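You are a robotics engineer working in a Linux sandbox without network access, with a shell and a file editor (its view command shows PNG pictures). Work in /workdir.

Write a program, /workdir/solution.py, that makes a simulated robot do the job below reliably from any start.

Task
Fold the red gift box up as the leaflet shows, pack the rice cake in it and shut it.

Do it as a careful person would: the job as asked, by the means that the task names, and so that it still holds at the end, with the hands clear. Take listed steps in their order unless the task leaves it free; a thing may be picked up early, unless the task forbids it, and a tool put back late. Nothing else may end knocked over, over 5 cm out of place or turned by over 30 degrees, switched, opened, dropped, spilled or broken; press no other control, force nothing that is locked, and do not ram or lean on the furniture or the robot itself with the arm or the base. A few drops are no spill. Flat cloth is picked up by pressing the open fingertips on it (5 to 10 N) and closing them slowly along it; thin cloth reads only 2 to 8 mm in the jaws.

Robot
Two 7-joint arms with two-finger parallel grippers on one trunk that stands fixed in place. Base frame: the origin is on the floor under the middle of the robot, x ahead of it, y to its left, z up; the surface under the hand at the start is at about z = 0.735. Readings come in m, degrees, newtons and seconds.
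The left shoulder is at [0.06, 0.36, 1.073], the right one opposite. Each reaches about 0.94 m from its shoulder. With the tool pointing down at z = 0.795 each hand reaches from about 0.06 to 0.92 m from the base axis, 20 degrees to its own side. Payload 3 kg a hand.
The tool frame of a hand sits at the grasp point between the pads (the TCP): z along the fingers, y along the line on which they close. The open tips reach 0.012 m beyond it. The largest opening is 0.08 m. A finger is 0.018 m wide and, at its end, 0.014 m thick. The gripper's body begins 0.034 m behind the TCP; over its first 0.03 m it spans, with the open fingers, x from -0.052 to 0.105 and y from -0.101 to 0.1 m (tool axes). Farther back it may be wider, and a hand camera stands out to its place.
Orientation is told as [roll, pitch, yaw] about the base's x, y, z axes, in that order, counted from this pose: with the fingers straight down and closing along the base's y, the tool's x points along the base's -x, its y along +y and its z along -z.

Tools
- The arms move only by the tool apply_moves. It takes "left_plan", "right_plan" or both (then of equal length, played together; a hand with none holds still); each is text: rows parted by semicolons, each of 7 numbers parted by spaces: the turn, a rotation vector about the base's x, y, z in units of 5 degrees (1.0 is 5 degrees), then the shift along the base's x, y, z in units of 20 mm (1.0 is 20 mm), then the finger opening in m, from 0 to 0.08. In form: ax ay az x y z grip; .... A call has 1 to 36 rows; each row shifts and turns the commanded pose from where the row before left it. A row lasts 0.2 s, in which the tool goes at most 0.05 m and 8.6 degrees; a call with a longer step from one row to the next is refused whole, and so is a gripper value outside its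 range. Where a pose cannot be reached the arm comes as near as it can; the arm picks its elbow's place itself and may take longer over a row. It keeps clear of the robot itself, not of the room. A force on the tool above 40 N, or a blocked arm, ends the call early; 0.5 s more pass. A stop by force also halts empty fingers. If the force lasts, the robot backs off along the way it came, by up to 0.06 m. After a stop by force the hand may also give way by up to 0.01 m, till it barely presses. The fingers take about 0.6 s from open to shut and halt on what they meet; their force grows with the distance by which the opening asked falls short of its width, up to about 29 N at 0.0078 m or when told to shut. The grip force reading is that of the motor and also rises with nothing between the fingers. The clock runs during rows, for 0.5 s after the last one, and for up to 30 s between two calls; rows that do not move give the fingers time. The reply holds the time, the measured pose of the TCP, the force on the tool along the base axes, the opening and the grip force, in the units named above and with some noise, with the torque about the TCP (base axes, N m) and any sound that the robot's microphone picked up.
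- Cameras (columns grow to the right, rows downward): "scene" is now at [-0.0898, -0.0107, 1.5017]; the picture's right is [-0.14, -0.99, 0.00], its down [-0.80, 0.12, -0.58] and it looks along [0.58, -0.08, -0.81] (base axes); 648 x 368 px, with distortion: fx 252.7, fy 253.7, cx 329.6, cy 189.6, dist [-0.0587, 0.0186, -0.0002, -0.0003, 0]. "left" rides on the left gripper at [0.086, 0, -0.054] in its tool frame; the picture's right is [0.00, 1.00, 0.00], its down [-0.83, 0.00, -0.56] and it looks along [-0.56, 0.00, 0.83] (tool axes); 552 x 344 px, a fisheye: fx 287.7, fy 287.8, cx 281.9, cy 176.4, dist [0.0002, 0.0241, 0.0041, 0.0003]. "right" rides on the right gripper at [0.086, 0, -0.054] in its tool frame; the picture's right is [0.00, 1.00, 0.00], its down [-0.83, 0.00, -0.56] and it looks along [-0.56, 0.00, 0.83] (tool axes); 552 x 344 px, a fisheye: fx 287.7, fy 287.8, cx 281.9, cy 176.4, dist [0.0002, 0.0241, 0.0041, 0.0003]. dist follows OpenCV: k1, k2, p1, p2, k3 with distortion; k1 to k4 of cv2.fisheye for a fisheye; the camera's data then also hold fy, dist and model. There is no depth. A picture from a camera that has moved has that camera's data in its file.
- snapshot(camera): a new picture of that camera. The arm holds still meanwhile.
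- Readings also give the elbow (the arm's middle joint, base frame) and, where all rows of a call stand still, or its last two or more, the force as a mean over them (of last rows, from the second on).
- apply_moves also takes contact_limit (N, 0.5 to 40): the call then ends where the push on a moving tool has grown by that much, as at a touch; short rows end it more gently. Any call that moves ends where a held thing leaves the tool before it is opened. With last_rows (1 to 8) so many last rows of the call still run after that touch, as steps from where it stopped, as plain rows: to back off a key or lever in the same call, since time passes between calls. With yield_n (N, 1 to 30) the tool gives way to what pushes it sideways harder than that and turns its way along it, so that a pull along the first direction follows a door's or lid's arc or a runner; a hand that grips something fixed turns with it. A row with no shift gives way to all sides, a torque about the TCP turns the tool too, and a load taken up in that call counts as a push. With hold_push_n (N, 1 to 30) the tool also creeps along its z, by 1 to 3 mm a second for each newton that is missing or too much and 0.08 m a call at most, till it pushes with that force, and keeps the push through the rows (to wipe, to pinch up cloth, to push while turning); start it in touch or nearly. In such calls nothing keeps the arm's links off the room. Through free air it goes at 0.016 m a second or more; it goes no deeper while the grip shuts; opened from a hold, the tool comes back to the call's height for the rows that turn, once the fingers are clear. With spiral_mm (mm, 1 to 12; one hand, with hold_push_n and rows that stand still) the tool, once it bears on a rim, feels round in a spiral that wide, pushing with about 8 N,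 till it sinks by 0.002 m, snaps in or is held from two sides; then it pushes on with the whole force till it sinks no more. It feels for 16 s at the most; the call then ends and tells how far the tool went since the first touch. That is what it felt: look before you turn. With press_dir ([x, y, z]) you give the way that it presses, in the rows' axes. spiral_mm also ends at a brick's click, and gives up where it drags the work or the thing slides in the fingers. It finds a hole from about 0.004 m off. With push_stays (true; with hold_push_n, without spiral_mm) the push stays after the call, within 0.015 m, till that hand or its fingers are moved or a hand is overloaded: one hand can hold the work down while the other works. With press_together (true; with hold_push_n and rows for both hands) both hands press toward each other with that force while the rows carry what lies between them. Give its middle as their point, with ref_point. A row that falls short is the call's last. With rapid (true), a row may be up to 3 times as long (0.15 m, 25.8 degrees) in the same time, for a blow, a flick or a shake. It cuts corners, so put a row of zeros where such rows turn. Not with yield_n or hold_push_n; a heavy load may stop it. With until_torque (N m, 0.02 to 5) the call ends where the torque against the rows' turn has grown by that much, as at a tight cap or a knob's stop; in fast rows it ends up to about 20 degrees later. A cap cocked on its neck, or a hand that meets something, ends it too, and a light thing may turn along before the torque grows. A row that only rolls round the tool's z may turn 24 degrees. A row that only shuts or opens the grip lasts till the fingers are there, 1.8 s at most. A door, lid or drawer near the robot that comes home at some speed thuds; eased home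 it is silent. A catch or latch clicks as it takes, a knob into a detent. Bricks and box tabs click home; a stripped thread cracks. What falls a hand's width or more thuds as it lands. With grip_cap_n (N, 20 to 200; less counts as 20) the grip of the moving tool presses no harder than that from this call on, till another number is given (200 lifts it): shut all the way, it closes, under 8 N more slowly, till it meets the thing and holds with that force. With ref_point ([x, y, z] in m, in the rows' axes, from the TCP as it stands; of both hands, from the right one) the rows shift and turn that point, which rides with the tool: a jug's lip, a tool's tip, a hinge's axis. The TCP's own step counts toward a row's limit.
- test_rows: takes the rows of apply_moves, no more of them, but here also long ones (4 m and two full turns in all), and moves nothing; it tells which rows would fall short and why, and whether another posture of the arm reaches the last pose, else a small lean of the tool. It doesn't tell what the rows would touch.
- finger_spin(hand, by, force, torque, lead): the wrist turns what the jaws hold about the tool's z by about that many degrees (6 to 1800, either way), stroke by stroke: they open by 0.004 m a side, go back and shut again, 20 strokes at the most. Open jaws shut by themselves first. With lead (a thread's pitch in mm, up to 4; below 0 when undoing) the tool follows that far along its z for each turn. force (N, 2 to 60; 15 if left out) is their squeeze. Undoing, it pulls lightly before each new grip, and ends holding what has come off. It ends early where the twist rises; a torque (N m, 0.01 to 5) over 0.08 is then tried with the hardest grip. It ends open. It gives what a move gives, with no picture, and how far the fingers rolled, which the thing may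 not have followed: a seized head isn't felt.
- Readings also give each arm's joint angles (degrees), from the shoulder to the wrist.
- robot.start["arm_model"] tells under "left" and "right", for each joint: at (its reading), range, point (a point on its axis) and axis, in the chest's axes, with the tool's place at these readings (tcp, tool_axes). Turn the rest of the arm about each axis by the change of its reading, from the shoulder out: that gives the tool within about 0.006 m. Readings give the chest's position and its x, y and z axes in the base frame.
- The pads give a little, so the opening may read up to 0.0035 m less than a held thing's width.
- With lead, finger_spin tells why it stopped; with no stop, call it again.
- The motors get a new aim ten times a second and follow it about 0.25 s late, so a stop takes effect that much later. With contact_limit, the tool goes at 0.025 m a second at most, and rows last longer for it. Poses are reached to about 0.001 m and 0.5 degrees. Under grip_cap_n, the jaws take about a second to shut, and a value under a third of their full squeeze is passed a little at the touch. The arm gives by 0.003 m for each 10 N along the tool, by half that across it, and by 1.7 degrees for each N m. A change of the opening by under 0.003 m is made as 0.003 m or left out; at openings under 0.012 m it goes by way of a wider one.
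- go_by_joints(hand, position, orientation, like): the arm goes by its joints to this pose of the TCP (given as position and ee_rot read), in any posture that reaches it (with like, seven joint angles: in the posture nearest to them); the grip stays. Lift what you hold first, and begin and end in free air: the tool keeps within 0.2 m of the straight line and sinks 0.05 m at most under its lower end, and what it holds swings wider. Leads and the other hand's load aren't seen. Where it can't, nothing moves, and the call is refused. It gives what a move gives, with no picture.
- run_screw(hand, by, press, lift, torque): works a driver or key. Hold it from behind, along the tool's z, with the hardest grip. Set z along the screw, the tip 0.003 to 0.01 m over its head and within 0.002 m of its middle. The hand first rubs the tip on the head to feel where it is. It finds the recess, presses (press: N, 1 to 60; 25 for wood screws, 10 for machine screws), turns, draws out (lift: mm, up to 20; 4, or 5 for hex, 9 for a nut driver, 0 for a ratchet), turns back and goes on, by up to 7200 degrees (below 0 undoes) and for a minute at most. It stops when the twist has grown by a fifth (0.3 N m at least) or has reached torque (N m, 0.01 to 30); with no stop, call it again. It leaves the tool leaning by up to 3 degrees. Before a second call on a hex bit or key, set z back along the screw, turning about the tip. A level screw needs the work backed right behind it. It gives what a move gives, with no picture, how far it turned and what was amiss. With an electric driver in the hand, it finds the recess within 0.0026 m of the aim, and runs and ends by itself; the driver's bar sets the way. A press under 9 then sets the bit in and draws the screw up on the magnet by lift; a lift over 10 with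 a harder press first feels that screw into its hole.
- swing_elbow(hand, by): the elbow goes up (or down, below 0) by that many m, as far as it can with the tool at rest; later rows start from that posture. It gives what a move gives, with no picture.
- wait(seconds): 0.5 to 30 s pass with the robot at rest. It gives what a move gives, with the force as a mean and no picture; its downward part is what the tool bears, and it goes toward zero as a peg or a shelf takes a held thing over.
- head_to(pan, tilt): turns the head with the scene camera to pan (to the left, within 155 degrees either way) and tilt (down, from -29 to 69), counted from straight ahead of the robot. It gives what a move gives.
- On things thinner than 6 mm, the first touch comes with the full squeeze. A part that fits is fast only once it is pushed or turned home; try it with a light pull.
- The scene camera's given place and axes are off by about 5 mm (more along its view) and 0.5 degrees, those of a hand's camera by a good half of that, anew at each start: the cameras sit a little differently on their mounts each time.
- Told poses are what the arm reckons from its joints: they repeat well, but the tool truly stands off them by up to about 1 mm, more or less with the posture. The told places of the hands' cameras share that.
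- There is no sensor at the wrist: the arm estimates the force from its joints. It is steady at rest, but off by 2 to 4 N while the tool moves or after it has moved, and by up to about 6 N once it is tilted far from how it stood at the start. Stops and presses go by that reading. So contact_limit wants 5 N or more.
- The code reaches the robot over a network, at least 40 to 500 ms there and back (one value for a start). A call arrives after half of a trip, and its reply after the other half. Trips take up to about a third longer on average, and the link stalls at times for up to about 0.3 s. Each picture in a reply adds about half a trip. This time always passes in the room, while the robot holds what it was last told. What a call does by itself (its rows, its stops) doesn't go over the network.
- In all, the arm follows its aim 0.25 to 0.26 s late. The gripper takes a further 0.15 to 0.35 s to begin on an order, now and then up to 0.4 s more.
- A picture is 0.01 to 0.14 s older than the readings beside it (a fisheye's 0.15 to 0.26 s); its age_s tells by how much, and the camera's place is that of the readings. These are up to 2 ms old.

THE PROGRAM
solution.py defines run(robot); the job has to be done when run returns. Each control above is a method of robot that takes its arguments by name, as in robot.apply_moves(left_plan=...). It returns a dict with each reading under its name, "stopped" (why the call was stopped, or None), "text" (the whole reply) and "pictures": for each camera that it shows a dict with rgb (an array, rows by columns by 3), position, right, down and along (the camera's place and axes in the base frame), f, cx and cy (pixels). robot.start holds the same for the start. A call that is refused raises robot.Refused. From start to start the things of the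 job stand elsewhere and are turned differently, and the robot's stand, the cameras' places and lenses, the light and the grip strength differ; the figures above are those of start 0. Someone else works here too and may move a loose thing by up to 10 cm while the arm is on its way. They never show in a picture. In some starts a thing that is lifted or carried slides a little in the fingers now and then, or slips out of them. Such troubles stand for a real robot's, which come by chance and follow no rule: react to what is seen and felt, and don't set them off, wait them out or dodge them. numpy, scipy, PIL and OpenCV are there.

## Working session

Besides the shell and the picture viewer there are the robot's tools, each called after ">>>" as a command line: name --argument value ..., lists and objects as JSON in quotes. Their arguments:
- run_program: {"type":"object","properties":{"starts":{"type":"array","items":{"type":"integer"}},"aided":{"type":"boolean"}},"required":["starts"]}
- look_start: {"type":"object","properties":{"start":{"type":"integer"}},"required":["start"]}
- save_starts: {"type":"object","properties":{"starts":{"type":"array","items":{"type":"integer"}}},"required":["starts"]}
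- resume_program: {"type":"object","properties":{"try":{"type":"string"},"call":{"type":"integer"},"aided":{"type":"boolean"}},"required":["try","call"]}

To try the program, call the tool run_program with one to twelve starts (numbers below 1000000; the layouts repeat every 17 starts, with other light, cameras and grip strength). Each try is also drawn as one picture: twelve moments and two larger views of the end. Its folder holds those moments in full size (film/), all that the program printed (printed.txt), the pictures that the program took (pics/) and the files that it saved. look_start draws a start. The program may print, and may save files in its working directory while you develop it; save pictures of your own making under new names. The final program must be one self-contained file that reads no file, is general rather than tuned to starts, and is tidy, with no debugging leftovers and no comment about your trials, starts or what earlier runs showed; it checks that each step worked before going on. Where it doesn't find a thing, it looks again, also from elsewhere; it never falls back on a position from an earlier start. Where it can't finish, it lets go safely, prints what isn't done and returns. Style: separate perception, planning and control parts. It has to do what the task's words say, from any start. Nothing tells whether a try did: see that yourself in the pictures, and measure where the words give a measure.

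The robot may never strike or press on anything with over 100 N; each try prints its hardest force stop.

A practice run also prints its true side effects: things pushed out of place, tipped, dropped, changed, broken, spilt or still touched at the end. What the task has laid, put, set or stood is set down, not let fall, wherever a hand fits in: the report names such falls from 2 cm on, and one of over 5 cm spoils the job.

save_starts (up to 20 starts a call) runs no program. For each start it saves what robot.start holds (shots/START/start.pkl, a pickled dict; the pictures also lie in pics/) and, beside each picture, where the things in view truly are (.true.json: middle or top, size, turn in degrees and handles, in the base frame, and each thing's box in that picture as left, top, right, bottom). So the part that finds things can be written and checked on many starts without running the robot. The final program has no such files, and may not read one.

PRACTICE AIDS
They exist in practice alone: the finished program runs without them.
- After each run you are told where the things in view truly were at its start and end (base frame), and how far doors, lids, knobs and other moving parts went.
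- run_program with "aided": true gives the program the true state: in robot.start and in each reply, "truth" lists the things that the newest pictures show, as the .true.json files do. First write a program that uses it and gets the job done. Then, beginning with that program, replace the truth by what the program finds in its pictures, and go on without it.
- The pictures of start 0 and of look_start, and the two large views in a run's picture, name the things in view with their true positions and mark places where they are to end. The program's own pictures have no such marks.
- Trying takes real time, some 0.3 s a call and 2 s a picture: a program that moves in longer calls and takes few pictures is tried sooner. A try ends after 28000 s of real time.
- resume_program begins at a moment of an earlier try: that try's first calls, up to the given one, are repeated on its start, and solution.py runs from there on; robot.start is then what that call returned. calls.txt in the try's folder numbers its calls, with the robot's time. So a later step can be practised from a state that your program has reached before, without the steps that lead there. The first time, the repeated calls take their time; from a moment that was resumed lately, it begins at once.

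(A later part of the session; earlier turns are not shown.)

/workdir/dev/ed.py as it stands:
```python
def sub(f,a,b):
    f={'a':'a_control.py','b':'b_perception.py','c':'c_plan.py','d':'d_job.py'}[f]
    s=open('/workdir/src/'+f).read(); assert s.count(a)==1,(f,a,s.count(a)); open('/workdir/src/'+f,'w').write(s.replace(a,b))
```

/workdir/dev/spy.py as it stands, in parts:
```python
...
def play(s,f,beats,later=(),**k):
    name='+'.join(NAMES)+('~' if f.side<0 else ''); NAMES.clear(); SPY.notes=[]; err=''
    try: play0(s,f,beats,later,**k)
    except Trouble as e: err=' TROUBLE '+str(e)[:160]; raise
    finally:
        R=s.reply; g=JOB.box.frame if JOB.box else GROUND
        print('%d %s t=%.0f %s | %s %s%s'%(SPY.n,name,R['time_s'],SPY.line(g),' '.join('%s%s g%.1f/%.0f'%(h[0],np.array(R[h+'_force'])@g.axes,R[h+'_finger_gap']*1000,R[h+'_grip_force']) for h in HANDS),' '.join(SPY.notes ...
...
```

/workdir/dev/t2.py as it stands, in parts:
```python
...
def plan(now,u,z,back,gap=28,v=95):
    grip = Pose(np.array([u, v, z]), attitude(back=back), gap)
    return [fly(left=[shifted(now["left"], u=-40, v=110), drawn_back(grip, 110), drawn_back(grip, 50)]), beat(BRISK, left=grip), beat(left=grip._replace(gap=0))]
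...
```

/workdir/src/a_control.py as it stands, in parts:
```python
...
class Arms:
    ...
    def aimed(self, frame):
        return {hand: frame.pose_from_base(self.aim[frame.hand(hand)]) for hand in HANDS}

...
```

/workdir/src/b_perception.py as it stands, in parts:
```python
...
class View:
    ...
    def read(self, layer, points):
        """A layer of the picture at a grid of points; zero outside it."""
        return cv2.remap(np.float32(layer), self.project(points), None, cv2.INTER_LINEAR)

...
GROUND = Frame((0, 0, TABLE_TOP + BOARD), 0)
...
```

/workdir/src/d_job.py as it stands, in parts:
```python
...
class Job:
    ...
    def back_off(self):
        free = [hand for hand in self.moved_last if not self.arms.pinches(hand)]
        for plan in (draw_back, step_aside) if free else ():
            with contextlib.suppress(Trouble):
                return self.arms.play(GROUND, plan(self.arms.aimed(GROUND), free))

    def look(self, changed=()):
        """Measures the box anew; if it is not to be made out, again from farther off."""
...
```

```bash
cd /workdir; cat > /tmp/e2.py <<'EOF'
exec(open('/workdir/dev/ed.py').read())
sub('d', '''                return self.arms.play(GROUND, plan(self.arms.aimed(GROUND), free))
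''', '''                self.arms.play(GROUND, plan(self.arms.aimed(GROUND), free))
                return
''')
EOF
python3 /tmp/e2.py; cat dev/build.py; cat dev/spy.py 2>/dev/null | head -120
```

```text
"""build.py: plain solution.py.  build.py spy [ASSIST=0] [UNTIL=stage] [RUN=runs/x STAGE=n] [PATCH=file]: with the logging driver"""
import sys,os,json,re
s=''.join(open('/workdir/src/'+f).read() for f in sorted(os.listdir('/workdir/src')) if f.endswith('.py'))
if len(sys.argv)>1:
    o=dict(a.split('=') for a in sys.argv[2:]); R=None
    if 'RUN' in o: R=[r for r in map(json.loads,open(o['RUN']+'/state.jsonl')) if r['stage']==int(o['STAGE'])][-1]; print('resume at call',R['n'])
    plans=[n for n in re.findall(r'^def (\w+)',open('/workdir/src/c_plan.py').read(),re.M) if n not in('scoop_front_edge',)]
    stages=re.findall(r'", job\.(\w+)\)',s)
    s+=(open(o['PATCH']).read() if 'PATCH' in o else '')+'\nRESUME=%r\nASSIST=%s\nUNTIL=%s\nPLANS=%r\nSTAGES=%r\n'%(R,o.get('ASSIST',1),o.get('UNTIL',9),plans,stages)+open('/workdir/dev/spy.py').read()
compile(s,'s','exec'); open('/workdir/solution.py','w').write(s)

# ---- development driver ----
import json,traceback,time
say=print
def print(*a): open('out.txt','a').write(' '.join(map(str,a))+'\n'); (say(*a) if str(a[0]).startswith(('Try','Stop','The box','Trace')) else None)
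np.set_printoptions(precision=0,suppress=True,linewidth=200)
LONG={'F':'front wall','B':'back wall','Lid':'lid','T':'tuck flap'}
for n_,w_ in (('l','left'),('r','right')):
    LONG.update({n_+'fe':w_+' front ear',n_+'be':w_+' back ear',n_+'w':w_+' lid wing',n_+'o':w_+' outer wall',n_+'t':w_+' wall top',n_+'i':w_+' inner wall'})
SH={v:k for k,v in LONG.items()}
def dump(f,d): open(f,'a').write(json.dumps(d,default=lambda a:a.tolist() if hasattr(a,'tolist') else [a.origin,a.yaw])+'\n')
class Spy:
    def __init__(s,robot):
        s.robot=robot; s.start=robot.start; s.Refused=robot.Refused; s.n=RESUME['n'] if RESUME else 0; s.things={}; s.when={}; s.notes=[]; s.see(robot.start); s.was={}
    def see(s,r):
        for t in r.get('truth',[]): k=t['name'].replace('red gift box ',''); s.things[k]=t; s.when[k]=s.n
    def __getattr__(s,name):
        def call(**k):
            r=getattr(s.robot,name)(**k); s.n+=1; s.see(r); s.notes+=['HOP']*(name in('go_by_joints','swing_elbow'))
            for l in r['text'].split('\n') if name!='snapshot' else ():
                key=l.split(':')[0]
                if not(key.startswith(('left_','right_','chest','head','time_s','stopped','stops so')) or 'allow a turn' in key): s.notes.append(l[:160])
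            if r.get('stopped'): s.notes.append('STOP '+r['stopped'][:110])
            dump('log.jsonl',{'n':s.n,'call':name,'args':k,**{k:v for k,v in r.items() if k not in('pictures','arm_model')}})
            return r
        return call
    def box(s):
        b=s.things['red gift box']; return Box(Frame((b['centre'][0]*1000,b['centre'][1]*1000,744),b['yaw']+90),{c:s.things.get(c,{'now':0})['now'] for c in CREASES})
    def cake(s): c=s.things['rice cake']; return Cake(np.array(c['centre'])*1000,c['yaw'],0)
    def fresh(s,k): return s.when.get(k,-9)>s.n-3
    def line(s,f):
        if 'red gift box' not in s.things: return ''
        b=s.box(); A=b.angles; t=' '.join('%s=%.0f'%(SH[k],A[k]) for k in CREASES if abs(A[k]-s.was.get(k,0))>2); s.was={k:(v if abs(v-s.was.get(k,0))>2 else s.was.get(k,0)) for k,v in A.items()}
        return 'd%s y%.0f t%d | %s'%(f.from_base(b.frame.origin)[:2],b.frame.yaw-f.yaw,s.things['red gift box']['tilt'],t)
NAMES=[]
def named(n,f):
    def w(*a,**k):
        r=f(*a,**k)
        if isinstance(r,list) and r and isinstance(r[0],Beat): NAMES.append(n)
        return r
    return w
for n_ in PLANS: globals()[n_]=named(n_,globals()[n_])
play0=Arms.play
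def play(s,f,beats,later=(),**k):
    name='+'.join(NAMES)+('~' if f.side<0 else ''); NAMES.clear(); SPY.notes=[]; err=''
    try: play0(s,f,beats,later,**k)
    except Trouble as e: err=' TROUBLE '+str(e)[:160]; raise
    finally:
        R=s.reply; g=JOB.box.frame if JOB.box else GROUND
        print('%d %s t=%.0f %s | %s %s%s'%(SPY.n,name,R['time_s'],SPY.line(g),' '.join('%s%s g%.1f/%.0f'%(h[0],np.array(R[h+'_force'])@g.axes,R[h+'_finger_gap']*1000,R[h+'_grip_force']) for h in HANDS),' '.join(SPY.notes),err))
Arms.play=play
def guarded(f,*a):
    try: return f(*a)
    except Exception: print(traceback.format_exc())
def berr(b,t): return np.r_[t.frame.from_base(b.frame.origin)[:2],b.frame.yaw-t.frame.yaw]
locate0,find_cake0,held0,inside0,calibrate0=locate_box,find_cake,find_held_cake,cake_is_inside,Eyes.calibrate
def locate_box(guess,views,changed,*a):
    t0=time.process_time(); b=guarded(locate0,guess,views,changed,*a); dt=time.process_time()-t0
    dump('looks.jsonl',{'n':SPY.n,'what':'box','guess':guess,'changed':changed,'more':a,'mounts':JOB.eyes.mounts,'got':b})
    if not SPY.things:
        print('    look',SPY.n,b and berr(b,guess),b and ' '.join('%s=%.0f'%(SH[c],b.angles[c]) for c in CREASES if c in changed or abs(b.angles[c]-guess.angles[c])>4)); return b
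    t=SPY.box(); t=t._replace(angles={c:a if SPY.fresh(c) else (b or guess).angles[c] for c,a in t.angles.items()})
    wrong=[c for c in CREASES if b and abs(b.angles[c]-t.angles[c])>(5 if SH[c] in('F','B','Lid') else 12)]
    helped=ASSIST and SPY.fresh('red gift box') and (not b or np.abs(berr(b,t)*[1,1,1.5]).max()>3.5 or any(c in changed or SH[c] in('F','B','Lid') for c in wrong))
    print('    look %d %.1fs guess%s got%s %s %s'%(SPY.n,dt,berr(guess,t),b and berr(b,t),' '.join('%s%+.0f'%(SH[c],b.angles[c]-t.angles[c]) for c in wrong),'ASSIST'*bool(helped)))
    return t if helped else b
def cake_report(what,c,limit,extra):
    dump('looks.jsonl',{'n':SPY.n,'what':what,'mounts':JOB.eyes.mounts,'got':c,**extra})
    if 'rice cake' not in SPY.things: print('   ',what,SPY.n,c and (c.centre,round(c.yaw))); return c
    t=SPY.cake(); e=c and np.r_[c.centre-t.centre,(c.yaw-t.yaw+90)%180-90]; helped=ASSIST and SPY.fresh('rice cake') and (not c or np.abs(e).max()>limit)
    print('   ',what,SPY.n,t.centre,'t%d'%SPY.things['rice cake']['tilt'],'err',e,'ASSIST'*bool(helped)); return t if helped else c
def find_cake(views,board,near,radius): return cake_report('cake',guarded(find_cake0,views,board,near,radius),8,{'board':board,'near':near,'radius':radius})
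follow0,down0=follow_cake,lid_is_down
def follow_cake(views,board,cake): return cake_report('follow',guarded(follow0,views,board,cake),8,{'board':board,'before':cake})
def lid_is_down(box,views):
    r=down0(box,views); print('    down',r); return r
def find_held_cake(views,jaws): return cake_report('held',guarded(held0,views,jaws),6,{'jaws':jaws})
def cake_is_inside(box,views):
    r=guarded(inside0,box,views); dump('looks.jsonl',{'n':SPY.n,'what':'inside','guess':box,'mounts':JOB.eyes.mounts,'got':bool(r)})
    if 'rice cake' not in SPY.things: print('    inside',r); return r
    p=SPY.box().frame.from_base(SPY.cake().centre); t=abs(p[0])<30 and abs(p[1])<30 and p[2]<32
    print('    inside',r,p,'ASSIST'*bool(ASSIST and t!=r)); return t if ASSIST else r
def calibrate(s,blank,views):
    b=calibrate0(s,blank,views); print('    calibrate',SPY.n,b and (berr(b,SPY.box()) if SPY.things else b.frame.origin),*[m*[1,1,1,570,570,570] for m in s.mounts.values()]); return b
Eyes.calibrate=calibrate
init0=Job.__init__
def init(s,robot):
    global JOB; JOB=s; init0(s,robot)
    if RESUME:
        s.box=Box(Frame(*RESUME['box'][0]),RESUME['box'][1]); s.board=Frame(*RESUME['board']); s.cake=Cake(np.array(RESUME['cake'][0]),*RESUME['cake'][1:])
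        s.seen=s.box.angles; s.eyes.mounts={k:np.array(v) for k,v in RESUME['mounts'].items()}; s.arms.aim={h:Pose(np.array(p),np.array(R),g) for h,(p,R,g) in RESUME['aim'].items()}
Job.__init__=init
def staged(i,name,f):
    def w(s):
        if RESUME and i<RESUME['stage'] or i>UNTIL: return
        dump('state.jsonl',{'n':SPY.n,'stage':i,'box':s.box,'board':s.board,'cake':s.cake,'mounts':s.eyes.mounts,'aim':s.arms.aim}); f(s)
    return w
for i_,n_ in enumerate(STAGES): setattr(Job,n_,staged(i_,n_,getattr(Job,n_)))
run0=run
def run(robot):
    global SPY; SPY=Spy(robot); guarded(run0,SPY)
```

```bash
cd /workdir; python3 dev/build.py spy ASSIST=0
```

```text
(no output)
```

>>> run_program --starts '[309,321,307,308,310,311,312,313,314,315,316,317]'

```text
start 309: the program ran to its end; ended at 434 s after 225 calls; force stops 0; side effects: none; picture: runs/065_start309/film.png
truly, at the start (base frame, m): red gift box middle [0.409, -0.23, 0.745], turned -88.0 degrees; rice cake middle [0.55, 0.029, 0.765], turned -34.0 degrees; red gift box inside top [0.413, -0.23, 0.747], turned -88.0 degrees; gift box leaflet middle [0.773, -0.219, 0.877], turned -88.0 degrees; red gift box left lid wing middle [0.556, -0.117, 0.745], turned to 0.0 degrees (shut 90.0, open 0.0); red gift box right lid wing middle [0.562, -0.334, 0.745], turned to 0.0 degrees (shut 90.0, open 0.0); red gift box right back ear middle [0.487, -0.343, 0.745], turned to 0.0 degrees (shut 90.0, open 0.0); red gift box right inner wall middle [0.415, -0.423, 0.745], turned to -0.0 degrees (shut 90.0, open 0.0); red gift box right wall top middle [0.414, -0.391, 0.745], turned to -0.0 degrees (shut 90.0, open 0.0); red gift box right outer wall middle [0.413, -0.358, 0.745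], turned to 0.0 degrees (shut 90.0, open 0.0); red gift box left back ear middle [0.48, -0.113, 0.745], turned to 0.0 degrees (shut 90.0, open 0.0); red gift box tuck flap middle [0.63, -0.223, 0.745], turned to -0.0 degrees (shut 90.0, open 0.0); red gift box lid middle [0.56, -0.226, 0.745], turned to -0.0 degrees (shut 90.0, open 0.0); gift box work board middle [0.594, -0.225, 0.739], turned -88.0 degrees; red gift box back wall middle [0.485, -0.228, 0.745], turned to -0.0 degrees (shut 90.0, open 0.0); red gift box left inner wall middle [0.404, -0.037, 0.745], turned to -0.0 degrees (shut 90.0, open 0.0)
truly, at the end (base frame, m): red gift box right wall top middle [0.457, -0.288, 0.805], turned to 83.7 degrees (shut 90.0, open 0.0); red gift box left wall top middle [0.451, -0.097, 0.805], turned to 86.6 degrees (shut 90.0, open 0.0); red gift box right outer wall middle [0.458, -0.291, 0.775], turned to 89.5 degrees (shut 90.0, open 0.0); red gift box left outer wall middle [0.451, -0.094, 0.775], turned to 89.5 degrees (shut 90.0, open 0.0); red gift box left lid wing middle [0.454, -0.105, 0.782], turned to 88.9 degrees (shut 90.0, open 0.0); red gift box right inner wall middle [0.457, -0.284, 0.776], turned to 95.5 degrees (shut 90.0, open 0.0); red gift box left inner wall middle [0.451, -0.101, 0.776], turned to 92.7 degrees (shut 90.0, open 0.0); red gift box lid middle [0.456, -0.192, 0.803], turned to 91.5 degrees (shut 90.0, open 0.0); red gift box front wall middle [0.407, -0.194, 0.775], turned to 89.5 degrees (shut 90.0, open 0.0); gift box work board middle [0.595, -0.225, 0.739], turned -88.0 degrees; gift box leaflet middle [0.773, -0.22, 0.877], turned -88.0 degrees
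truly, parts that move: red gift box left lid wing turns from 90 (shut) to 0 (open) degrees: 0 at the start, 0 to 114.9 on the way, 88.9 at the end; red gift box right lid wing turns from 90 (shut) to 0 (open) degrees: 0 at the start, -0.6 to 110.7 on the way, 88.9 at the end; red gift box right back ear turns from 90 (shut) to 0 (open) degrees: 0 at the start, 0 to 89.8 on the way, 89.4 at the end; red gift box right inner wall turns from 90 (shut) to 0 (open) degrees: -0 at the start, -0.1 to 110.8 on the way, 95.5 at the end; red gift box right wall top turns from 90 (shut) to 0 (open) degrees: -0 at the start, -0 to 92.4 on the way, 83.7 at the end; red gift box right outer wall turns from 90 (shut) to 0 (open) degrees: 0 at the start, 0 to 90.3 on the way, 89.5 at the end; red gift box left back ear turns from 90 (shut) to 0 (open) degrees: 0 at the start, 0 to 93.6 on the way, 89.4 at the end; red gift box tuck flap turns from 90 (shut) to 0 (open) degrees: -0 at the start, -1.5 to 124.4 on the way, 88 at the end
Trying to fold the right double wall: it has not worked yet.
The box is folded, packed and shut.

start 321: the program ran to its end; ended at 376 s after 217 calls; force stops 0; side effects: none; picture: runs/065_start321/film.png
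truly, at the start (base frame, m): red gift box middle [0.364, -0.133, 0.745], turned -88.0 degrees; rice cake middle [0.507, 0.112, 0.765], turned 130.0 degrees; red gift box inside top [0.368, -0.132, 0.747], turned -88.0 degrees; red gift box left lid wing middle [0.51, -0.02, 0.745], turned to 0.0 degrees (shut 90.0, open 0.0); red gift box left back ear middle [0.434, -0.015, 0.745], turned to 0.0 degrees (shut 90.0, open 0.0); red gift box left inner wall middle [0.358, 0.06, 0.745], turned to -0.0 degrees (shut 90.0, open 0.0); red gift box left wall top middle [0.359, 0.028, 0.745], turned to -0.0 degrees (shut 90.0, open 0.0); red gift box left outer wall middle [0.36, -0.005, 0.745], turned to 0.0 degrees (shut 90.0, open 0.0); red gift box lid middle [0.514, -0.128, 0.745], turned to -0.0 degrees (shut 90.0, open 0.0); red gift box back wall middle [0.44, -0.13, 0.745], turned to -0.0 degrees (shut 90.0, open 0.0); red gift box left front ear middle [0.286, -0.02, 0.745], turned to -0.0 degrees (shut 90.0, open 0.0); gift box work board middle [0.549, -0.127, 0.739], turned -88.0 degrees; red gift box tuck flap middle [0.585, -0.126, 0.745], turned to -0.0 degrees (shut 90.0, open 0.0); gift box leaflet middle [0.727, -0.121, 0.877], turned -88.0 degrees; red gift box right lid wing middle [0.517, -0.236, 0.745], turned to 0.0 degrees (shut 90.0, open 0.0); red gift box front wall middle [0.288, -0.135, 0.745], turned to 0.0 degrees (shut 90.0, open 0.0)
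truly, at the end (base frame, m): red gift box left wall top middle [0.438, -0.125, 0.805], turned to 83.5 degrees (shut 90.0, open 0.0); red gift box right wall top middle [0.433, -0.316, 0.805], turned to 88.6 degrees (shut 90.0, open 0.0); red gift box right outer wall middle [0.433, -0.319, 0.775], turned to 89.5 degrees (shut 90.0, open 0.0); red gift box left outer wall middle [0.438, -0.122, 0.775], turned to 89.6 degrees (shut 90.0, open 0.0); red gift box left inner wall middle [0.437, -0.129, 0.776], turned to 95.8 degrees (shut 90.0, open 0.0); red gift box right inner wall middle [0.433, -0.312, 0.776], turned to 90.7 degrees (shut 90.0, open 0.0); gift box work board middle [0.549, -0.127, 0.739], turned -88.0 degrees; red gift box lid middle [0.436, -0.221, 0.803], turned to 91.5 degrees (shut 90.0, open 0.0); red gift box front wall middle [0.389, -0.219, 0.775], turned to 89.5 degrees (shut 90.0, open 0.0); gift box leaflet middle [0.727, -0.121, 0.877], turned -88.0 degrees
truly, parts that move: red gift box left lid wing turns from 90 (shut) to 0 (open) degrees: 0 at the start, 0 to 115.2 on the way, 88.9 at the end; red gift box left back ear turns from 90 (shut) to 0 (open) degrees: 0 at the start, 0 to 92.9 on the way, 89.4 at the end; red gift box left inner wall turns from 90 (shut) to 0 (open) degrees: -0 at the start, -0 to 106.6 on the way, 95.8 at the end; red gift box left wall top turns from 90 (shut) to 0 (open) degrees: -0 at the start, -0.3 to 98.1 on the way, 83.5 at the end; red gift box left outer wall turns from 90 (shut) to 0 (open) degrees: 0 at the start, 0 to 90.6 on the way, 89.6 at the end; red gift box lid turns from 90 (shut) to 0 (open) degrees: -0 at the start, -51.8 to 91.5 on the way, 91.5 at the end; red gift box back wall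 turns from 90 (shut) to 0 (open) degrees: -0 at the start, -0 to 97.9 on the way, 90.3 at the end; red gift box left front ear turns from 90 (shut) to 0 (open) degrees: -0 at the start, -0 to 91.7 on the way, 89.4 at the end
The box is folded, packed and shut.

start 307: the program ran to its end; ended at 451 s after 217 calls; force stops 0; side effects: gift roll broken; picture: runs/065_start307/film.png
truly, at the start (base frame, m): red gift box middle [0.425, -0.085, 0.745], turned -91.0 degrees; rice cake middle [0.563, 0.227, 0.761], turned 50.0 degrees; red gift box inside top [0.429, -0.085, 0.747], turned -91.0 degrees; red gift box right lid wing middle [0.574, -0.195, 0.745], turned to 0.0 degrees (shut 90.0, open 0.0); red gift box right back ear middle [0.499, -0.201, 0.745], turned to 0.0 degrees (shut 90.0, open 0.0); red gift box lid middle [0.576, -0.086, 0.745], turned to -0.0 degrees (shut 90.0, open 0.0); red gift box back wall middle [0.501, -0.086, 0.745], turned to -0.0 degrees (shut 90.0, open 0.0); red gift box right outer wall middle [0.424, -0.213, 0.745], turned to 0.0 degrees (shut 90.0, open 0.0); gift box work board middle [0.61, -0.087, 0.739], turned -91.0 degrees; red gift box tuck flap middle [0.646, -0.087, 0.745], turned to -0.0 degrees (shut 90.0, open 0.0); gift box leaflet middle [0.789, -0.089, 0.877], turned -91.0 degrees; red gift box right wall top middle [0.424, -0.246, 0.745], turned to -0.0 degrees (shut 90.0, open 0.0); red gift box right inner wall middle [0.423, -0.278, 0.745], turned to -0.0 degrees (shut 90.0, open 0.0); red gift box right front ear middle [0.35, -0.199, 0.745], turned to -0.0 degrees (shut 90.0, open 0.0); red gift box left lid wing middle [0.576, 0.022, 0.745], turned to 0.0 degrees (shut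 90.0, open 0.0); red gift box left back ear middle [0.501, 0.029, 0.745], turned to 0.0 degrees (shut 90.0, open 0.0)
truly, at the end (base frame, m): red gift box left wall top middle [0.469, -0.058, 0.804], turned to 89.2 degrees (shut 90.0, open 0.0); red gift box right wall top middle [0.469, -0.248, 0.805], turned to 88.7 degrees (shut 90.0, open 0.0); red gift box left outer wall middle [0.469, -0.055, 0.775], turned to 89.5 degrees (shut 90.0, open 0.0); red gift box right outer wall middle [0.469, -0.252, 0.775], turned to 89.5 degrees (shut 90.0, open 0.0); red gift box left inner wall middle [0.469, -0.062, 0.776], turned to 90.1 degrees (shut 90.0, open 0.0); red gift box right inner wall middle [0.469, -0.245, 0.776], turned to 90.6 degrees (shut 90.0, open 0.0); red gift box lid middle [0.47, -0.153, 0.803], turned to 91.5 degrees (shut 90.0, open 0.0); red gift box front wall middle [0.423, -0.153, 0.775], turned to 89.5 degrees (shut 90.0, open 0.0); gift box work board middle [0.611, -0.087, 0.739], turned -91.0 degrees; gift box leaflet middle [0.789, -0.089, 0.877], turned -91.0 degrees
truly, parts that move: red gift box right lid wing turns from 90 (shut) to 0 (open) degrees: 0 at the start, -0.7 to 109 on the way, 88.9 at the end; red gift box right back ear turns from 90 (shut) to 0 (open) degrees: 0 at the start, -0.1 to 89.9 on the way, 89.4 at the end; red gift box lid turns from 90 (shut) to 0 (open) degrees: -0 at the start, -51.8 to 91.5 on the way, 91.5 at the end; red gift box back wall turns from 90 (shut) to 0 (open) degrees: -0 at the start, -0 to 97.9 on the way, 90.8 at the end; red gift box right outer wall turns from 90 (shut) to 0 (open) degrees: 0 at the start, 0 to 90.4 on the way, 89.5 at the end; red gift box tuck flap turns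 from 90 (shut) to 0 (open) degrees: -0 at the start, -1.5 to 123.9 on the way, 88.1 at the end; red gift box right wall top turns from 90 (shut) to 0 (open) degrees: -0 at the start, -0 to 92.3 on the way, 88.7 at the end; red gift box right inner wall turns from 90 (shut) to 0 (open) degrees: -0 at the start, -0 to 109.7 on the way, 90.6 at the end
The box is folded, packed and shut.

start 308: the program ran to its end; ended at 88 s after 59 calls; force stops 0; side effects: none; picture: runs/065_start308/film.png
truly, at the start (base frame, m): red gift box middle [0.37, -0.021, 0.745], turned -90.0 degrees; rice cake middle [0.546, 0.253, 0.765], turned -139.0 degrees; red gift box inside top [0.374, -0.021, 0.747], turned -90.0 degrees; red gift box right lid wing middle [0.52, -0.128, 0.745], turned to 0.0 degrees (shut 90.0, open 0.0); red gift box right back ear middle [0.445, -0.135, 0.745], turned to 0.0 degrees (shut 90.0, open 0.0); red gift box lid middle [0.521, -0.02, 0.745], turned to -0.0 degrees (shut 90.0, open 0.0); gift box leaflet middle [0.734, -0.019, 0.877], turned -90.0 degrees; red gift box tuck flap middle [0.591, -0.02, 0.745], turned to -0.0 degrees (shut 90.0, open 0.0); gift box work board middle [0.555, -0.02, 0.739], turned -90.0 degrees; red gift box back wall middle [0.446, -0.02, 0.745], turned to -0.0 degrees (shut 90.0, open 0.0); red gift box right outer wall middle [0.37, -0.149, 0.745], turned to 0.0 degrees (shut 90.0, open 0.0); red gift box right wall top middle [0.371, -0.181, 0.745], turned to -0.0 degrees (shut 90.0, open 0.0); red gift box right inner wall middle [0.371, -0.213, 0.745], turned to -0.0 degrees (shut 90.0, open 0.0); red gift box left lid wing middle [0.52, 0.088, 0.745], turned to 0.0 degrees (shut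 90.0, open 0.0); red gift box left inner wall middle [0.369, 0.172, 0.745], turned to -0.0 degrees (shut 90.0, open 0.0); red gift box left back ear middle [0.444, 0.095, 0.745], turned to 0.0 degrees (shut 90.0, open 0.0)
truly, at the end (base frame, m): red gift box middle [0.322, -0.016, 0.745], turned -95.0 degrees; rice cake middle [0.546, 0.253, 0.765], turned -139.0 degrees; red gift box inside top [0.326, -0.016, 0.747], turned -95.0 degrees; red gift box left front ear middle [0.273, 0.104, 0.771], turned to 0.0 degrees (shut 90.0, open 0.0); red gift box left wall top middle [0.335, 0.145, 0.746], turned to -0.2 degrees (shut 90.0, open 0.0); red gift box left outer wall middle [0.332, 0.112, 0.746], turned to 0.0 degrees (shut 90.0, open 0.0); red gift box left inner wall middle [0.337, 0.177, 0.745], turned to 0.2 degrees (shut 90.0, open 0.0); red gift box left back ear middle [0.391, 0.094, 0.77], turned to 0.2 degrees (shut 90.0, open 0.0); red gift box left lid wing middle [0.426, 0.085, 0.836], turned to 0.0 degrees (shut 90.0, open 0.0); red gift box front wall middle [0.263, -0.011, 0.772], turned to 64.2 degrees (shut 90.0, open 0.0); red gift box back wall middle [0.383, -0.021, 0.771], turned to 60.9 degrees (shut 90.0, open 0.0); red gift box lid middle [0.418, -0.023, 0.837], turned to 1.5 degrees (shut 90.0, open 0.0); red gift box tuck flap middle [0.45, -0.026, 0.9], turned to 1.5 degrees (shut 90.0, open 0.0); red gift box right lid wing middle [0.409, -0.131, 0.836], turned to 0.0 degrees (shut 90.0, open 0.0); red gift box right front ear middle [0.255, -0.126, 0.771], turned to 0.0 degrees (shut 90.0, open 0.0); red gift box right back ear middle [0.373, -0.135, 0.77], turned to -0.0 degrees (shut 90.0, open 0.0)
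truly, parts that move: red gift box right lid wing turns from 90 (shut) to 0 (open) degrees: 0 at the start, 0 to 0 on the way, 0 at the end; red gift box right back ear turns from 90 (shut) to 0 (open) degrees: 0 at the start, -0.1 to 0 on the way, -0 at the end; red gift box lid turns from 90 (shut) to 0 (open) degrees: -0 at the start, -0 to 4.2 on the way, 1.5 at the end; red gift box tuck flap turns from 90 (shut) to 0 (open) degrees: -0 at the start, -0 to 2.1 on the way, 1.5 at the end; red gift box back wall turns from 90 (shut) to 0 (open) degrees: -0 at the start, -0 to 97.5 on the way, 60.9 at the end; red gift box right outer wall turns from 90 (shut) to 0 (open) degrees: 0 at the start, 0 to 0.9 on the way, 0 at the end; red gift box right wall top turns from 90 (shut) to 0 (open) degrees: -0 at the start, -0 to 0.2 on the way, 0.2 at the end; red gift box right inner wall turns from 90 (shut) to 0 (open) degrees: -0 at the start, -0 to -0 on the way, 0 at the end
Trying to take hold of the box: a hand fell short.
Trying to take hold of the box: a hand fell short.
Trying to take hold of the box: a hand fell short.
Stopped: could not take hold of the box. Not done: front and back wall, ears and outer walls, inner walls, opening the lid, packing the rice cake, lid wings and tuck flap, shutting the lid.

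start 310: the program ran to its end; ended at 475 s after 214 calls; force stops 0; side effects: none; picture: runs/065_start310/film.png
truly, at the start (base frame, m): red gift box middle [0.376, -0.14, 0.745], turned -86.0 degrees; rice cake middle [0.486, 0.136, 0.765], turned -11.0 degrees; red gift box inside top [0.38, -0.14, 0.747], turned -86.0 degrees; red gift box right inner wall middle [0.388, -0.333, 0.745], turned to -0.0 degrees (shut 90.0, open 0.0); red gift box right lid wing middle [0.532, -0.239, 0.745], turned to 0.0 degrees (shut 90.0, open 0.0); red gift box right back ear middle [0.457, -0.25, 0.745], turned to 0.0 degrees (shut 90.0, open 0.0); red gift box right wall top middle [0.386, -0.301, 0.745], turned to -0.0 degrees (shut 90.0, open 0.0); red gift box right outer wall middle [0.384, -0.268, 0.745], turned to 0.0 degrees (shut 90.0, open 0.0); red gift box left lid wing middle [0.519, -0.023, 0.745], turned to 0.0 degrees (shut 90.0, open 0.0); red gift box left inner wall middle [0.364, 0.052, 0.745], turned to -0.0 degrees (shut 90.0, open 0.0); red gift box left back ear middle [0.443, -0.021, 0.745], turned to 0.0 degrees (shut 90.0, open 0.0); red gift box left wall top middle [0.366, 0.021, 0.745], turned to -0.0 degrees (shut 90.0, open 0.0); red gift box right front ear middle [0.308, -0.259, 0.745], turned to -0.0 degrees (shut 90.0, open 0.0); red gift box left outer wall middle [0.368, -0.012, 0.745], turned to 0.0 degrees (shut 90.0, open 0.0); red gift box lid middle [0.526, -0.131, 0.745], turned to -0.0 degrees (shut 90.0, open 0.0); red gift box back wall middle [0.452, -0.135, 0.745], turned to -0.0 degrees (shut 90.0, open 0.0)
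truly, at the end (base frame, m): red gift box right wall top middle [0.472, -0.337, 0.804], turned to 89.1 degrees (shut 90.0, open 0.0); red gift box left wall top middle [0.469, -0.146, 0.804], turned to 89.4 degrees (shut 90.0, open 0.0); red gift box right outer wall middle [0.472, -0.34, 0.775], turned to 89.5 degrees (shut 90.0, open 0.0); red gift box left outer wall middle [0.469, -0.143, 0.775], turned to 89.5 degrees (shut 90.0, open 0.0); red gift box right lid wing middle [0.475, -0.329, 0.782], turned to 88.9 degrees (shut 90.0, open 0.0); red gift box left lid wing middle [0.472, -0.154, 0.782], turned to 88.9 degrees (shut 90.0, open 0.0); red gift box right inner wall middle [0.472, -0.333, 0.776], turned to 90.2 degrees (shut 90.0, open 0.0); gift box work board middle [0.561, -0.129, 0.739], turned -86.0 degrees; red gift box lid middle [0.472, -0.241, 0.804], turned to 91.2 degrees (shut 90.0, open 0.0); red gift box tuck flap middle [0.427, -0.242, 0.777], turned to 88.3 degrees (shut 90.0, open 0.0); red gift box front wall middle [0.424, -0.242, 0.775], turned to 89.5 degrees (shut 90.0, open 0.0); gift box leaflet middle [0.739, -0.118, 0.877], turned -86.0 degrees
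truly, parts that move: red gift box right inner wall turns from 90 (shut) to 0 (open) degrees: -0 at the start, -0 to 109.9 on the way, 90.2 at the end; red gift box right lid wing turns from 90 (shut) to 0 (open) degrees: 0 at the start, -1.4 to 113.2 on the way, 88.9 at the end; red gift box right back ear turns from 90 (shut) to 0 (open) degrees: 0 at the start, -0.1 to 89.8 on the way, 89.4 at the end; red gift box right wall top turns from 90 (shut) to 0 (open) degrees: -0 at the start, -0 to 92.3 on the way, 89.1 at the end; red gift box right outer wall turns from 90 (shut) to 0 (open) degrees: 0 at the start, 0 to 90.4 on the way, 89.5 at the end; red gift box left lid wing turns from 90 (shut) to 0 (open) degrees: 0 at the start, 0 to 108.9 on the way, 88.9 at the end; red gift box left inner wall turns from 90 (shut) to 0 (open) degrees: -0 at the start, -0 to 106.7 on the way, 89.9 at the end; red gift box left back ear turns from 90 (shut) to 0 (open) degrees: 0 at the start, 0 to 90.6 on the way, 89.4 at the end
The box is folded, packed and shut.

start 311: the program ran to its end; ended at 400 s after 215 calls; force stops 0; side effects: none; picture: runs/065_start311/film.png
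truly, at the start (base frame, m): red gift box middle [0.464, -0.135, 0.745], turned -88.0 degrees; rice cake middle [0.605, 0.141, 0.765], turned 11.0 degrees; red gift box inside top [0.468, -0.135, 0.747], turned -88.0 degrees; red gift box right inner wall middle [0.472, -0.328, 0.745], turned to -0.0 degrees (shut 90.0, open 0.0); red gift box right wall top middle [0.471, -0.296, 0.745], turned to -0.0 degrees (shut 90.0, open 0.0); red gift box right outer wall middle [0.469, -0.263, 0.745], turned to 0.0 degrees (shut 90.0, open 0.0); red gift box right back ear middle [0.543, -0.247, 0.745], turned to 0.0 degrees (shut 90.0, open 0.0); red gift box right front ear middle [0.394, -0.253, 0.745], turned to -0.0 degrees (shut 90.0, open 0.0); red gift box right lid wing middle [0.618, -0.237, 0.745], turned to 0.0 degrees (shut 90.0, open 0.0); red gift box back wall middle [0.54, -0.132, 0.745], turned to -0.0 degrees (shut 90.0, open 0.0); red gift box left inner wall middle [0.457, 0.058, 0.745], turned to -0.0 degrees (shut 90.0, open 0.0); red gift box front wall middle [0.389, -0.138, 0.745], turned to 0.0 degrees (shut 90.0, open 0.0); red gift box left wall top middle [0.458, 0.026, 0.745], turned to -0.0 degrees (shut 90.0, open 0.0); red gift box left back ear middle [0.534, -0.017, 0.745], turned to 0.0 degrees (shut 90.0, open 0.0); red gift box left outer wall middle [0.459, -0.007, 0.745], turned to 0.0 degrees (shut 90.0, open 0.0); red gift box lid middle [0.615, -0.129, 0.745], turned to -0.0 degrees (shut 90.0, open 0.0)
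truly, at the end (base frame, m): red gift box left wall top middle [0.473, -0.077, 0.805], turned to 84.4 degrees (shut 90.0, open 0.0); red gift box right wall top middle [0.464, -0.267, 0.805], turned to 88.5 degrees (shut 90.0, open 0.0); red gift box left outer wall middle [0.473, -0.074, 0.775], turned to 89.5 degrees (shut 90.0, open 0.0); red gift box right outer wall middle [0.463, -0.271, 0.775], turned to 89.5 degrees (shut 90.0, open 0.0); red gift box left lid wing middle [0.475, -0.085, 0.782], turned to 88.9 degrees (shut 90.0, open 0.0); red gift box left inner wall middle [0.473, -0.081, 0.776], turned to 94.9 degrees (shut 90.0, open 0.0); red gift box right inner wall middle [0.464, -0.263, 0.776], turned to 90.8 degrees (shut 90.0, open 0.0); red gift box lid middle [0.47, -0.172, 0.803], turned to 91.5 degrees (shut 90.0, open 0.0); red gift box tuck flap middle [0.425, -0.17, 0.776], turned to 88.0 degrees (shut 90.0, open 0.0); red gift box front wall middle [0.422, -0.17, 0.775], turned to 89.5 degrees (shut 90.0, open 0.0); gift box work board middle [0.65, -0.128, 0.739], turned -88.0 degrees; gift box leaflet middle [0.828, -0.121, 0.877], turned -88.0 degrees
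truly, parts that move: red gift box right inner wall turns from 90 (shut) to 0 (open) degrees: -0 at the start, -0 to 110.2 on the way, 90.8 at the end; red gift box right wall top turns from 90 (shut) to 0 (open) degrees: -0 at the start, -0 to 91.8 on the way, 88.5 at the end; red gift box right outer wall turns from 90 (shut) to 0 (open) degrees: 0 at the start, 0 to 90.4 on the way, 89.5 at the end; red gift box right back ear turns from 90 (shut) to 0 (open) degrees: 0 at the start, -0.1 to 89.9 on the way, 89.4 at the end; red gift box right front ear turns from 90 (shut) to 0 (open) degrees: -0 at the start, -0 to 89.9 on the way, 89.4 at the end; red gift box right lid wing turns from 90 (shut) to 0 (open) degrees: 0 at the start, -1.1 to 110.3 on the way, 88.9 at the end; red gift box back wall turns from 90 (shut) to 0 (open) degrees: -0 at the start, -0 to 98.7 on the way, 89 at the end; red gift box left inner wall turns from 90 (shut) to 0 (open) degrees: -0 at the start, -0 to 110.5 on the way, 94.9 at the end
The box is folded, packed and shut.

start 312: the program ran to its end; ended at 380 s after 216 calls; force stops 0; side effects: none; picture: runs/065_start312/film.png
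truly, at the start (base frame, m): red gift box middle [0.434, -0.14, 0.745], turned -91.0 degrees; rice cake middle [0.545, 0.095, 0.765], turned 59.0 degrees; red gift box inside top [0.438, -0.14, 0.747], turned -91.0 degrees; red gift box right back ear middle [0.506, -0.257, 0.745], turned to 0.0 degrees (shut 90.0, open 0.0); red gift box right lid wing middle [0.581, -0.252, 0.745], turned to 0.0 degrees (shut 90.0, open 0.0); red gift box right wall top middle [0.43, -0.301, 0.745], turned to -0.0 degrees (shut 90.0, open 0.0); red gift box right inner wall middle [0.429, -0.332, 0.745], turned to -0.0 degrees (shut 90.0, open 0.0); red gift box right outer wall middle [0.431, -0.268, 0.745], turned to 0.0 degrees (shut 90.0, open 0.0); red gift box back wall middle [0.51, -0.142, 0.745], turned to -0.0 degrees (shut 90.0, open 0.0); red gift box right front ear middle [0.357, -0.253, 0.745], turned to -0.0 degrees (shut 90.0, open 0.0); red gift box lid middle [0.584, -0.143, 0.745], turned to -0.0 degrees (shut 90.0, open 0.0); red gift box left lid wing middle [0.587, -0.035, 0.745], turned to 0.0 degrees (shut 90.0, open 0.0); gift box work board middle [0.619, -0.144, 0.739], turned -91.0 degrees; red gift box tuck flap middle [0.655, -0.145, 0.745], turned to -0.0 degrees (shut 90.0, open 0.0); gift box leaflet middle [0.798, -0.149, 0.877], turned -91.0 degrees; red gift box left back ear middle [0.511, -0.027, 0.745], turned to 0.0 degrees (shut 90.0, open 0.0)
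truly, at the end (base frame, m): red gift box right wall top middle [0.462, -0.287, 0.805], turned to 82.6 degrees (shut 90.0, open 0.0); red gift box left wall top middle [0.459, -0.097, 0.805], turned to 82.9 degrees (shut 90.0, open 0.0); red gift box right outer wall middle [0.462, -0.29, 0.775], turned to 89.6 degrees (shut 90.0, open 0.0); red gift box left outer wall middle [0.459, -0.093, 0.775], turned to 89.6 degrees (shut 90.0, open 0.0); red gift box right inner wall middle [0.462, -0.283, 0.777], turned to 96.7 degrees (shut 90.0, open 0.0); red gift box left inner wall middle [0.459, -0.1, 0.777], turned to 96.3 degrees (shut 90.0, open 0.0); red gift box lid middle [0.462, -0.192, 0.803], turned to 91.5 degrees (shut 90.0, open 0.0); red gift box front wall middle [0.414, -0.193, 0.775], turned to 89.5 degrees (shut 90.0, open 0.0); gift box work board middle [0.619, -0.144, 0.739], turned -91.0 degrees; gift box leaflet middle [0.798, -0.149, 0.877], turned -91.0 degrees
truly, parts that move: red gift box right back ear turns from 90 (shut) to 0 (open) degrees: 0 at the start, -0.1 to 89.9 on the way, 89.4 at the end; red gift box right lid wing turns from 90 (shut) to 0 (open) degrees: 0 at the start, -0.7 to 107.9 on the way, 88.9 at the end; red gift box right wall top turns from 90 (shut) to 0 (open) degrees: -0 at the start, -0 to 92.5 on the way, 82.6 at the end; red gift box right inner wall turns from 90 (shut) to 0 (open) degrees: -0 at the start, -0 to 108.8 on the way, 96.7 at the end; red gift box right outer wall turns from 90 (shut) to 0 (open) degrees: 0 at the start, 0 to 90.4 on the way, 89.6 at the end; red gift box back wall turns from 90 (shut) to 0 (open) degrees: -0 at the start, -0 to 97.4 on the way, 89.3 at the end; red gift box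 right front ear turns from 90 (shut) to 0 (open) degrees: -0 at the start, -0 to 89.8 on the way, 89.4 at the end; red gift box lid turns from 90 (shut) to 0 (open) degrees: -0 at the start, -51.5 to 91.5 on the way, 91.5 at the end
The box is folded, packed and shut.

start 313: the program ran to its end; ended at 410 s after 241 calls; force stops 0; side effects: none; picture: runs/065_start313/film.png
truly, at the start (base frame, m): red gift box middle [0.617, -0.108, 0.745], turned -43.0 degrees; rice cake middle [0.569, 0.121, 0.765], turned 51.0 degrees; red gift box inside top [0.62, -0.105, 0.747], turned -43.0 degrees; red gift box left lid wing middle [0.641, 0.076, 0.745], turned to 0.0 degrees (shut 90.0, open 0.0); gift box leaflet middle [0.866, 0.158, 0.877], turned -43.0 degrees; red gift box left back ear middle [0.584, 0.025, 0.745], turned to 0.0 degrees (shut 90.0, open 0.0); red gift box tuck flap middle [0.768, 0.054, 0.745], turned to -0.0 degrees (shut 90.0, open 0.0); red gift box lid middle [0.72, 0.002, 0.745], turned to -0.0 degrees (shut 90.0, open 0.0); gift box work board middle [0.744, 0.027, 0.739], turned -43.0 degrees; red gift box back wall middle [0.669, -0.052, 0.745], turned to -0.0 degrees (shut 90.0, open 0.0); red gift box left wall top middle [0.5, 0.002, 0.745], turned to -0.0 degrees (shut 90.0, open 0.0); red gift box left outer wall middle [0.524, -0.02, 0.745], turned to 0.0 degrees (shut 90.0, open 0.0); red gift box right front ear middle [0.65, -0.241, 0.745], turned to -0.0 degrees (shut 90.0, open 0.0); red gift box left inner wall middle [0.476, 0.024, 0.745], turned to -0.0 degrees (shut 90.0, open 0.0); red gift box front wall middle [0.565, -0.163, 0.745], turned to 0.0 degrees (shut 90.0, open 0.0); red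 gift box right lid wing middle [0.799, -0.072, 0.745], turned to 0.0 degrees (shut 90.0, open 0.0)
truly, at the end (base frame, m): red gift box right wall top middle [0.554, -0.135, 0.805], turned to 85.4 degrees (shut 90.0, open 0.0); red gift box left wall top middle [0.569, 0.055, 0.805], turned to 83.9 degrees (shut 90.0, open 0.0); red gift box right outer wall middle [0.554, -0.138, 0.775], turned to 89.5 degrees (shut 90.0, open 0.0); red gift box left outer wall middle [0.569, 0.058, 0.775], turned to 89.5 degrees (shut 90.0, open 0.0); red gift box right inner wall middle [0.554, -0.131, 0.776], turned to 93.8 degrees (shut 90.0, open 0.0); red gift box left inner wall middle [0.569, 0.051, 0.776], turned to 95.3 degrees (shut 90.0, open 0.0); red gift box lid middle [0.563, -0.04, 0.803], turned to 91.5 degrees (shut 90.0, open 0.0); red gift box front wall middle [0.515, -0.036, 0.775], turned to 89.5 degrees (shut 90.0, open 0.0); gift box leaflet middle [0.866, 0.157, 0.877], turned -43.0 degrees; gift box work board middle [0.744, 0.027, 0.739], turned -43.0 degrees
truly, parts that move: red gift box left lid wing turns from 90 (shut) to 0 (open) degrees: 0 at the start, 0 to 112 on the way, 88.9 at the end; red gift box left back ear turns from 90 (shut) to 0 (open) degrees: 0 at the start, 0 to 90.7 on the way, 89.4 at the end; red gift box tuck flap turns from 90 (shut) to 0 (open) degrees: -0 at the start, -1.5 to 123.6 on the way, 88 at the end; red gift box lid turns from 90 (shut) to 0 (open) degrees: -0 at the start, -51.7 to 91.5 on the way, 91.5 at the end; red gift box back wall turns from 90 (shut) to 0 (open) degrees: -0 at the start, -0 to 91.3 on the way, 89.6 at the end; red gift box left wall top turns from 90 (shut) to 0 (open) degrees: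 -0 at the start, -0 to 98.1 on the way, 83.9 at the end; red gift box left outer wall turns from 90 (shut) to 0 (open) degrees: 0 at the start, 0 to 90.5 on the way, 89.5 at the end; red gift box right front ear turns from 90 (shut) to 0 (open) degrees: -0 at the start, -0 to 89.9 on the way, 89.4 at the end
The box is folded, packed and shut.

start 314: the program ran to its end; ended at 389 s after 216 calls; force stops 0; side effects: none; picture: runs/065_start314/film.png
truly, at the start (base frame, m): red gift box middle [0.432, -0.186, 0.745], turned -93.0 degrees; rice cake middle [0.484, 0.213, 0.756], turned 18.0 degrees; red gift box inside top [0.436, -0.186, 0.747], turned -93.0 degrees; red gift box right outer wall middle [0.424, -0.313, 0.745], turned to 0.0 degrees (shut 90.0, open 0.0); red gift box right wall top middle [0.423, -0.346, 0.745], turned to -0.0 degrees (shut 90.0, open 0.0); red gift box right front ear middle [0.351, -0.296, 0.745], turned to -0.0 degrees (shut 90.0, open 0.0); red gift box right inner wall middle [0.421, -0.378, 0.745], turned to -0.0 degrees (shut 90.0, open 0.0); red gift box right back ear middle [0.5, -0.305, 0.745], turned to 0.0 degrees (shut 90.0, open 0.0); red gift box front wall middle [0.357, -0.181, 0.745], turned to 0.0 degrees (shut 90.0, open 0.0); red gift box back wall middle [0.508, -0.19, 0.745], turned to -0.0 degrees (shut 90.0, open 0.0); red gift box right lid wing middle [0.575, -0.303, 0.745], turned to 0.0 degrees (shut 90.0, open 0.0); red gift box left inner wall middle [0.444, 0.007, 0.745], turned to -0.0 degrees (shut 90.0, open 0.0); red gift box lid middle [0.582, -0.195, 0.745], turned to -0.0 degrees (shut 90.0, open 0.0); red gift box left wall top middle [0.442, -0.025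, 0.745], turned to -0.0 degrees (shut 90.0, open 0.0); red gift box left back ear middle [0.513, -0.075, 0.745], turned to 0.0 degrees (shut 90.0, open 0.0); gift box work board middle [0.617, -0.197, 0.739], turned -93.0 degrees
truly, at the end (base frame, m): red gift box right wall top middle [0.487, -0.284, 0.805], turned to 84.3 degrees (shut 90.0, open 0.0); red gift box left wall top middle [0.488, -0.094, 0.805], turned to 84.1 degrees (shut 90.0, open 0.0); red gift box right outer wall middle [0.487, -0.288, 0.775], turned to 89.5 degrees (shut 90.0, open 0.0); red gift box left outer wall middle [0.488, -0.091, 0.775], turned to 89.5 degrees (shut 90.0, open 0.0); red gift box right inner wall middle [0.487, -0.28, 0.776], turned to 95.0 degrees (shut 90.0, open 0.0); red gift box left inner wall middle [0.488, -0.098, 0.776], turned to 95.2 degrees (shut 90.0, open 0.0); red gift box lid middle [0.489, -0.189, 0.803], turned to 91.5 degrees (shut 90.0, open 0.0); red gift box tuck flap middle [0.444, -0.189, 0.776], turned to 88.0 degrees (shut 90.0, open 0.0); red gift box front wall middle [0.441, -0.189, 0.775], turned to 89.5 degrees (shut 90.0, open 0.0); gift box work board middle [0.617, -0.197, 0.739], turned -93.0 degrees; gift box leaflet middle [0.796, -0.208, 0.877], turned -93.0 degrees
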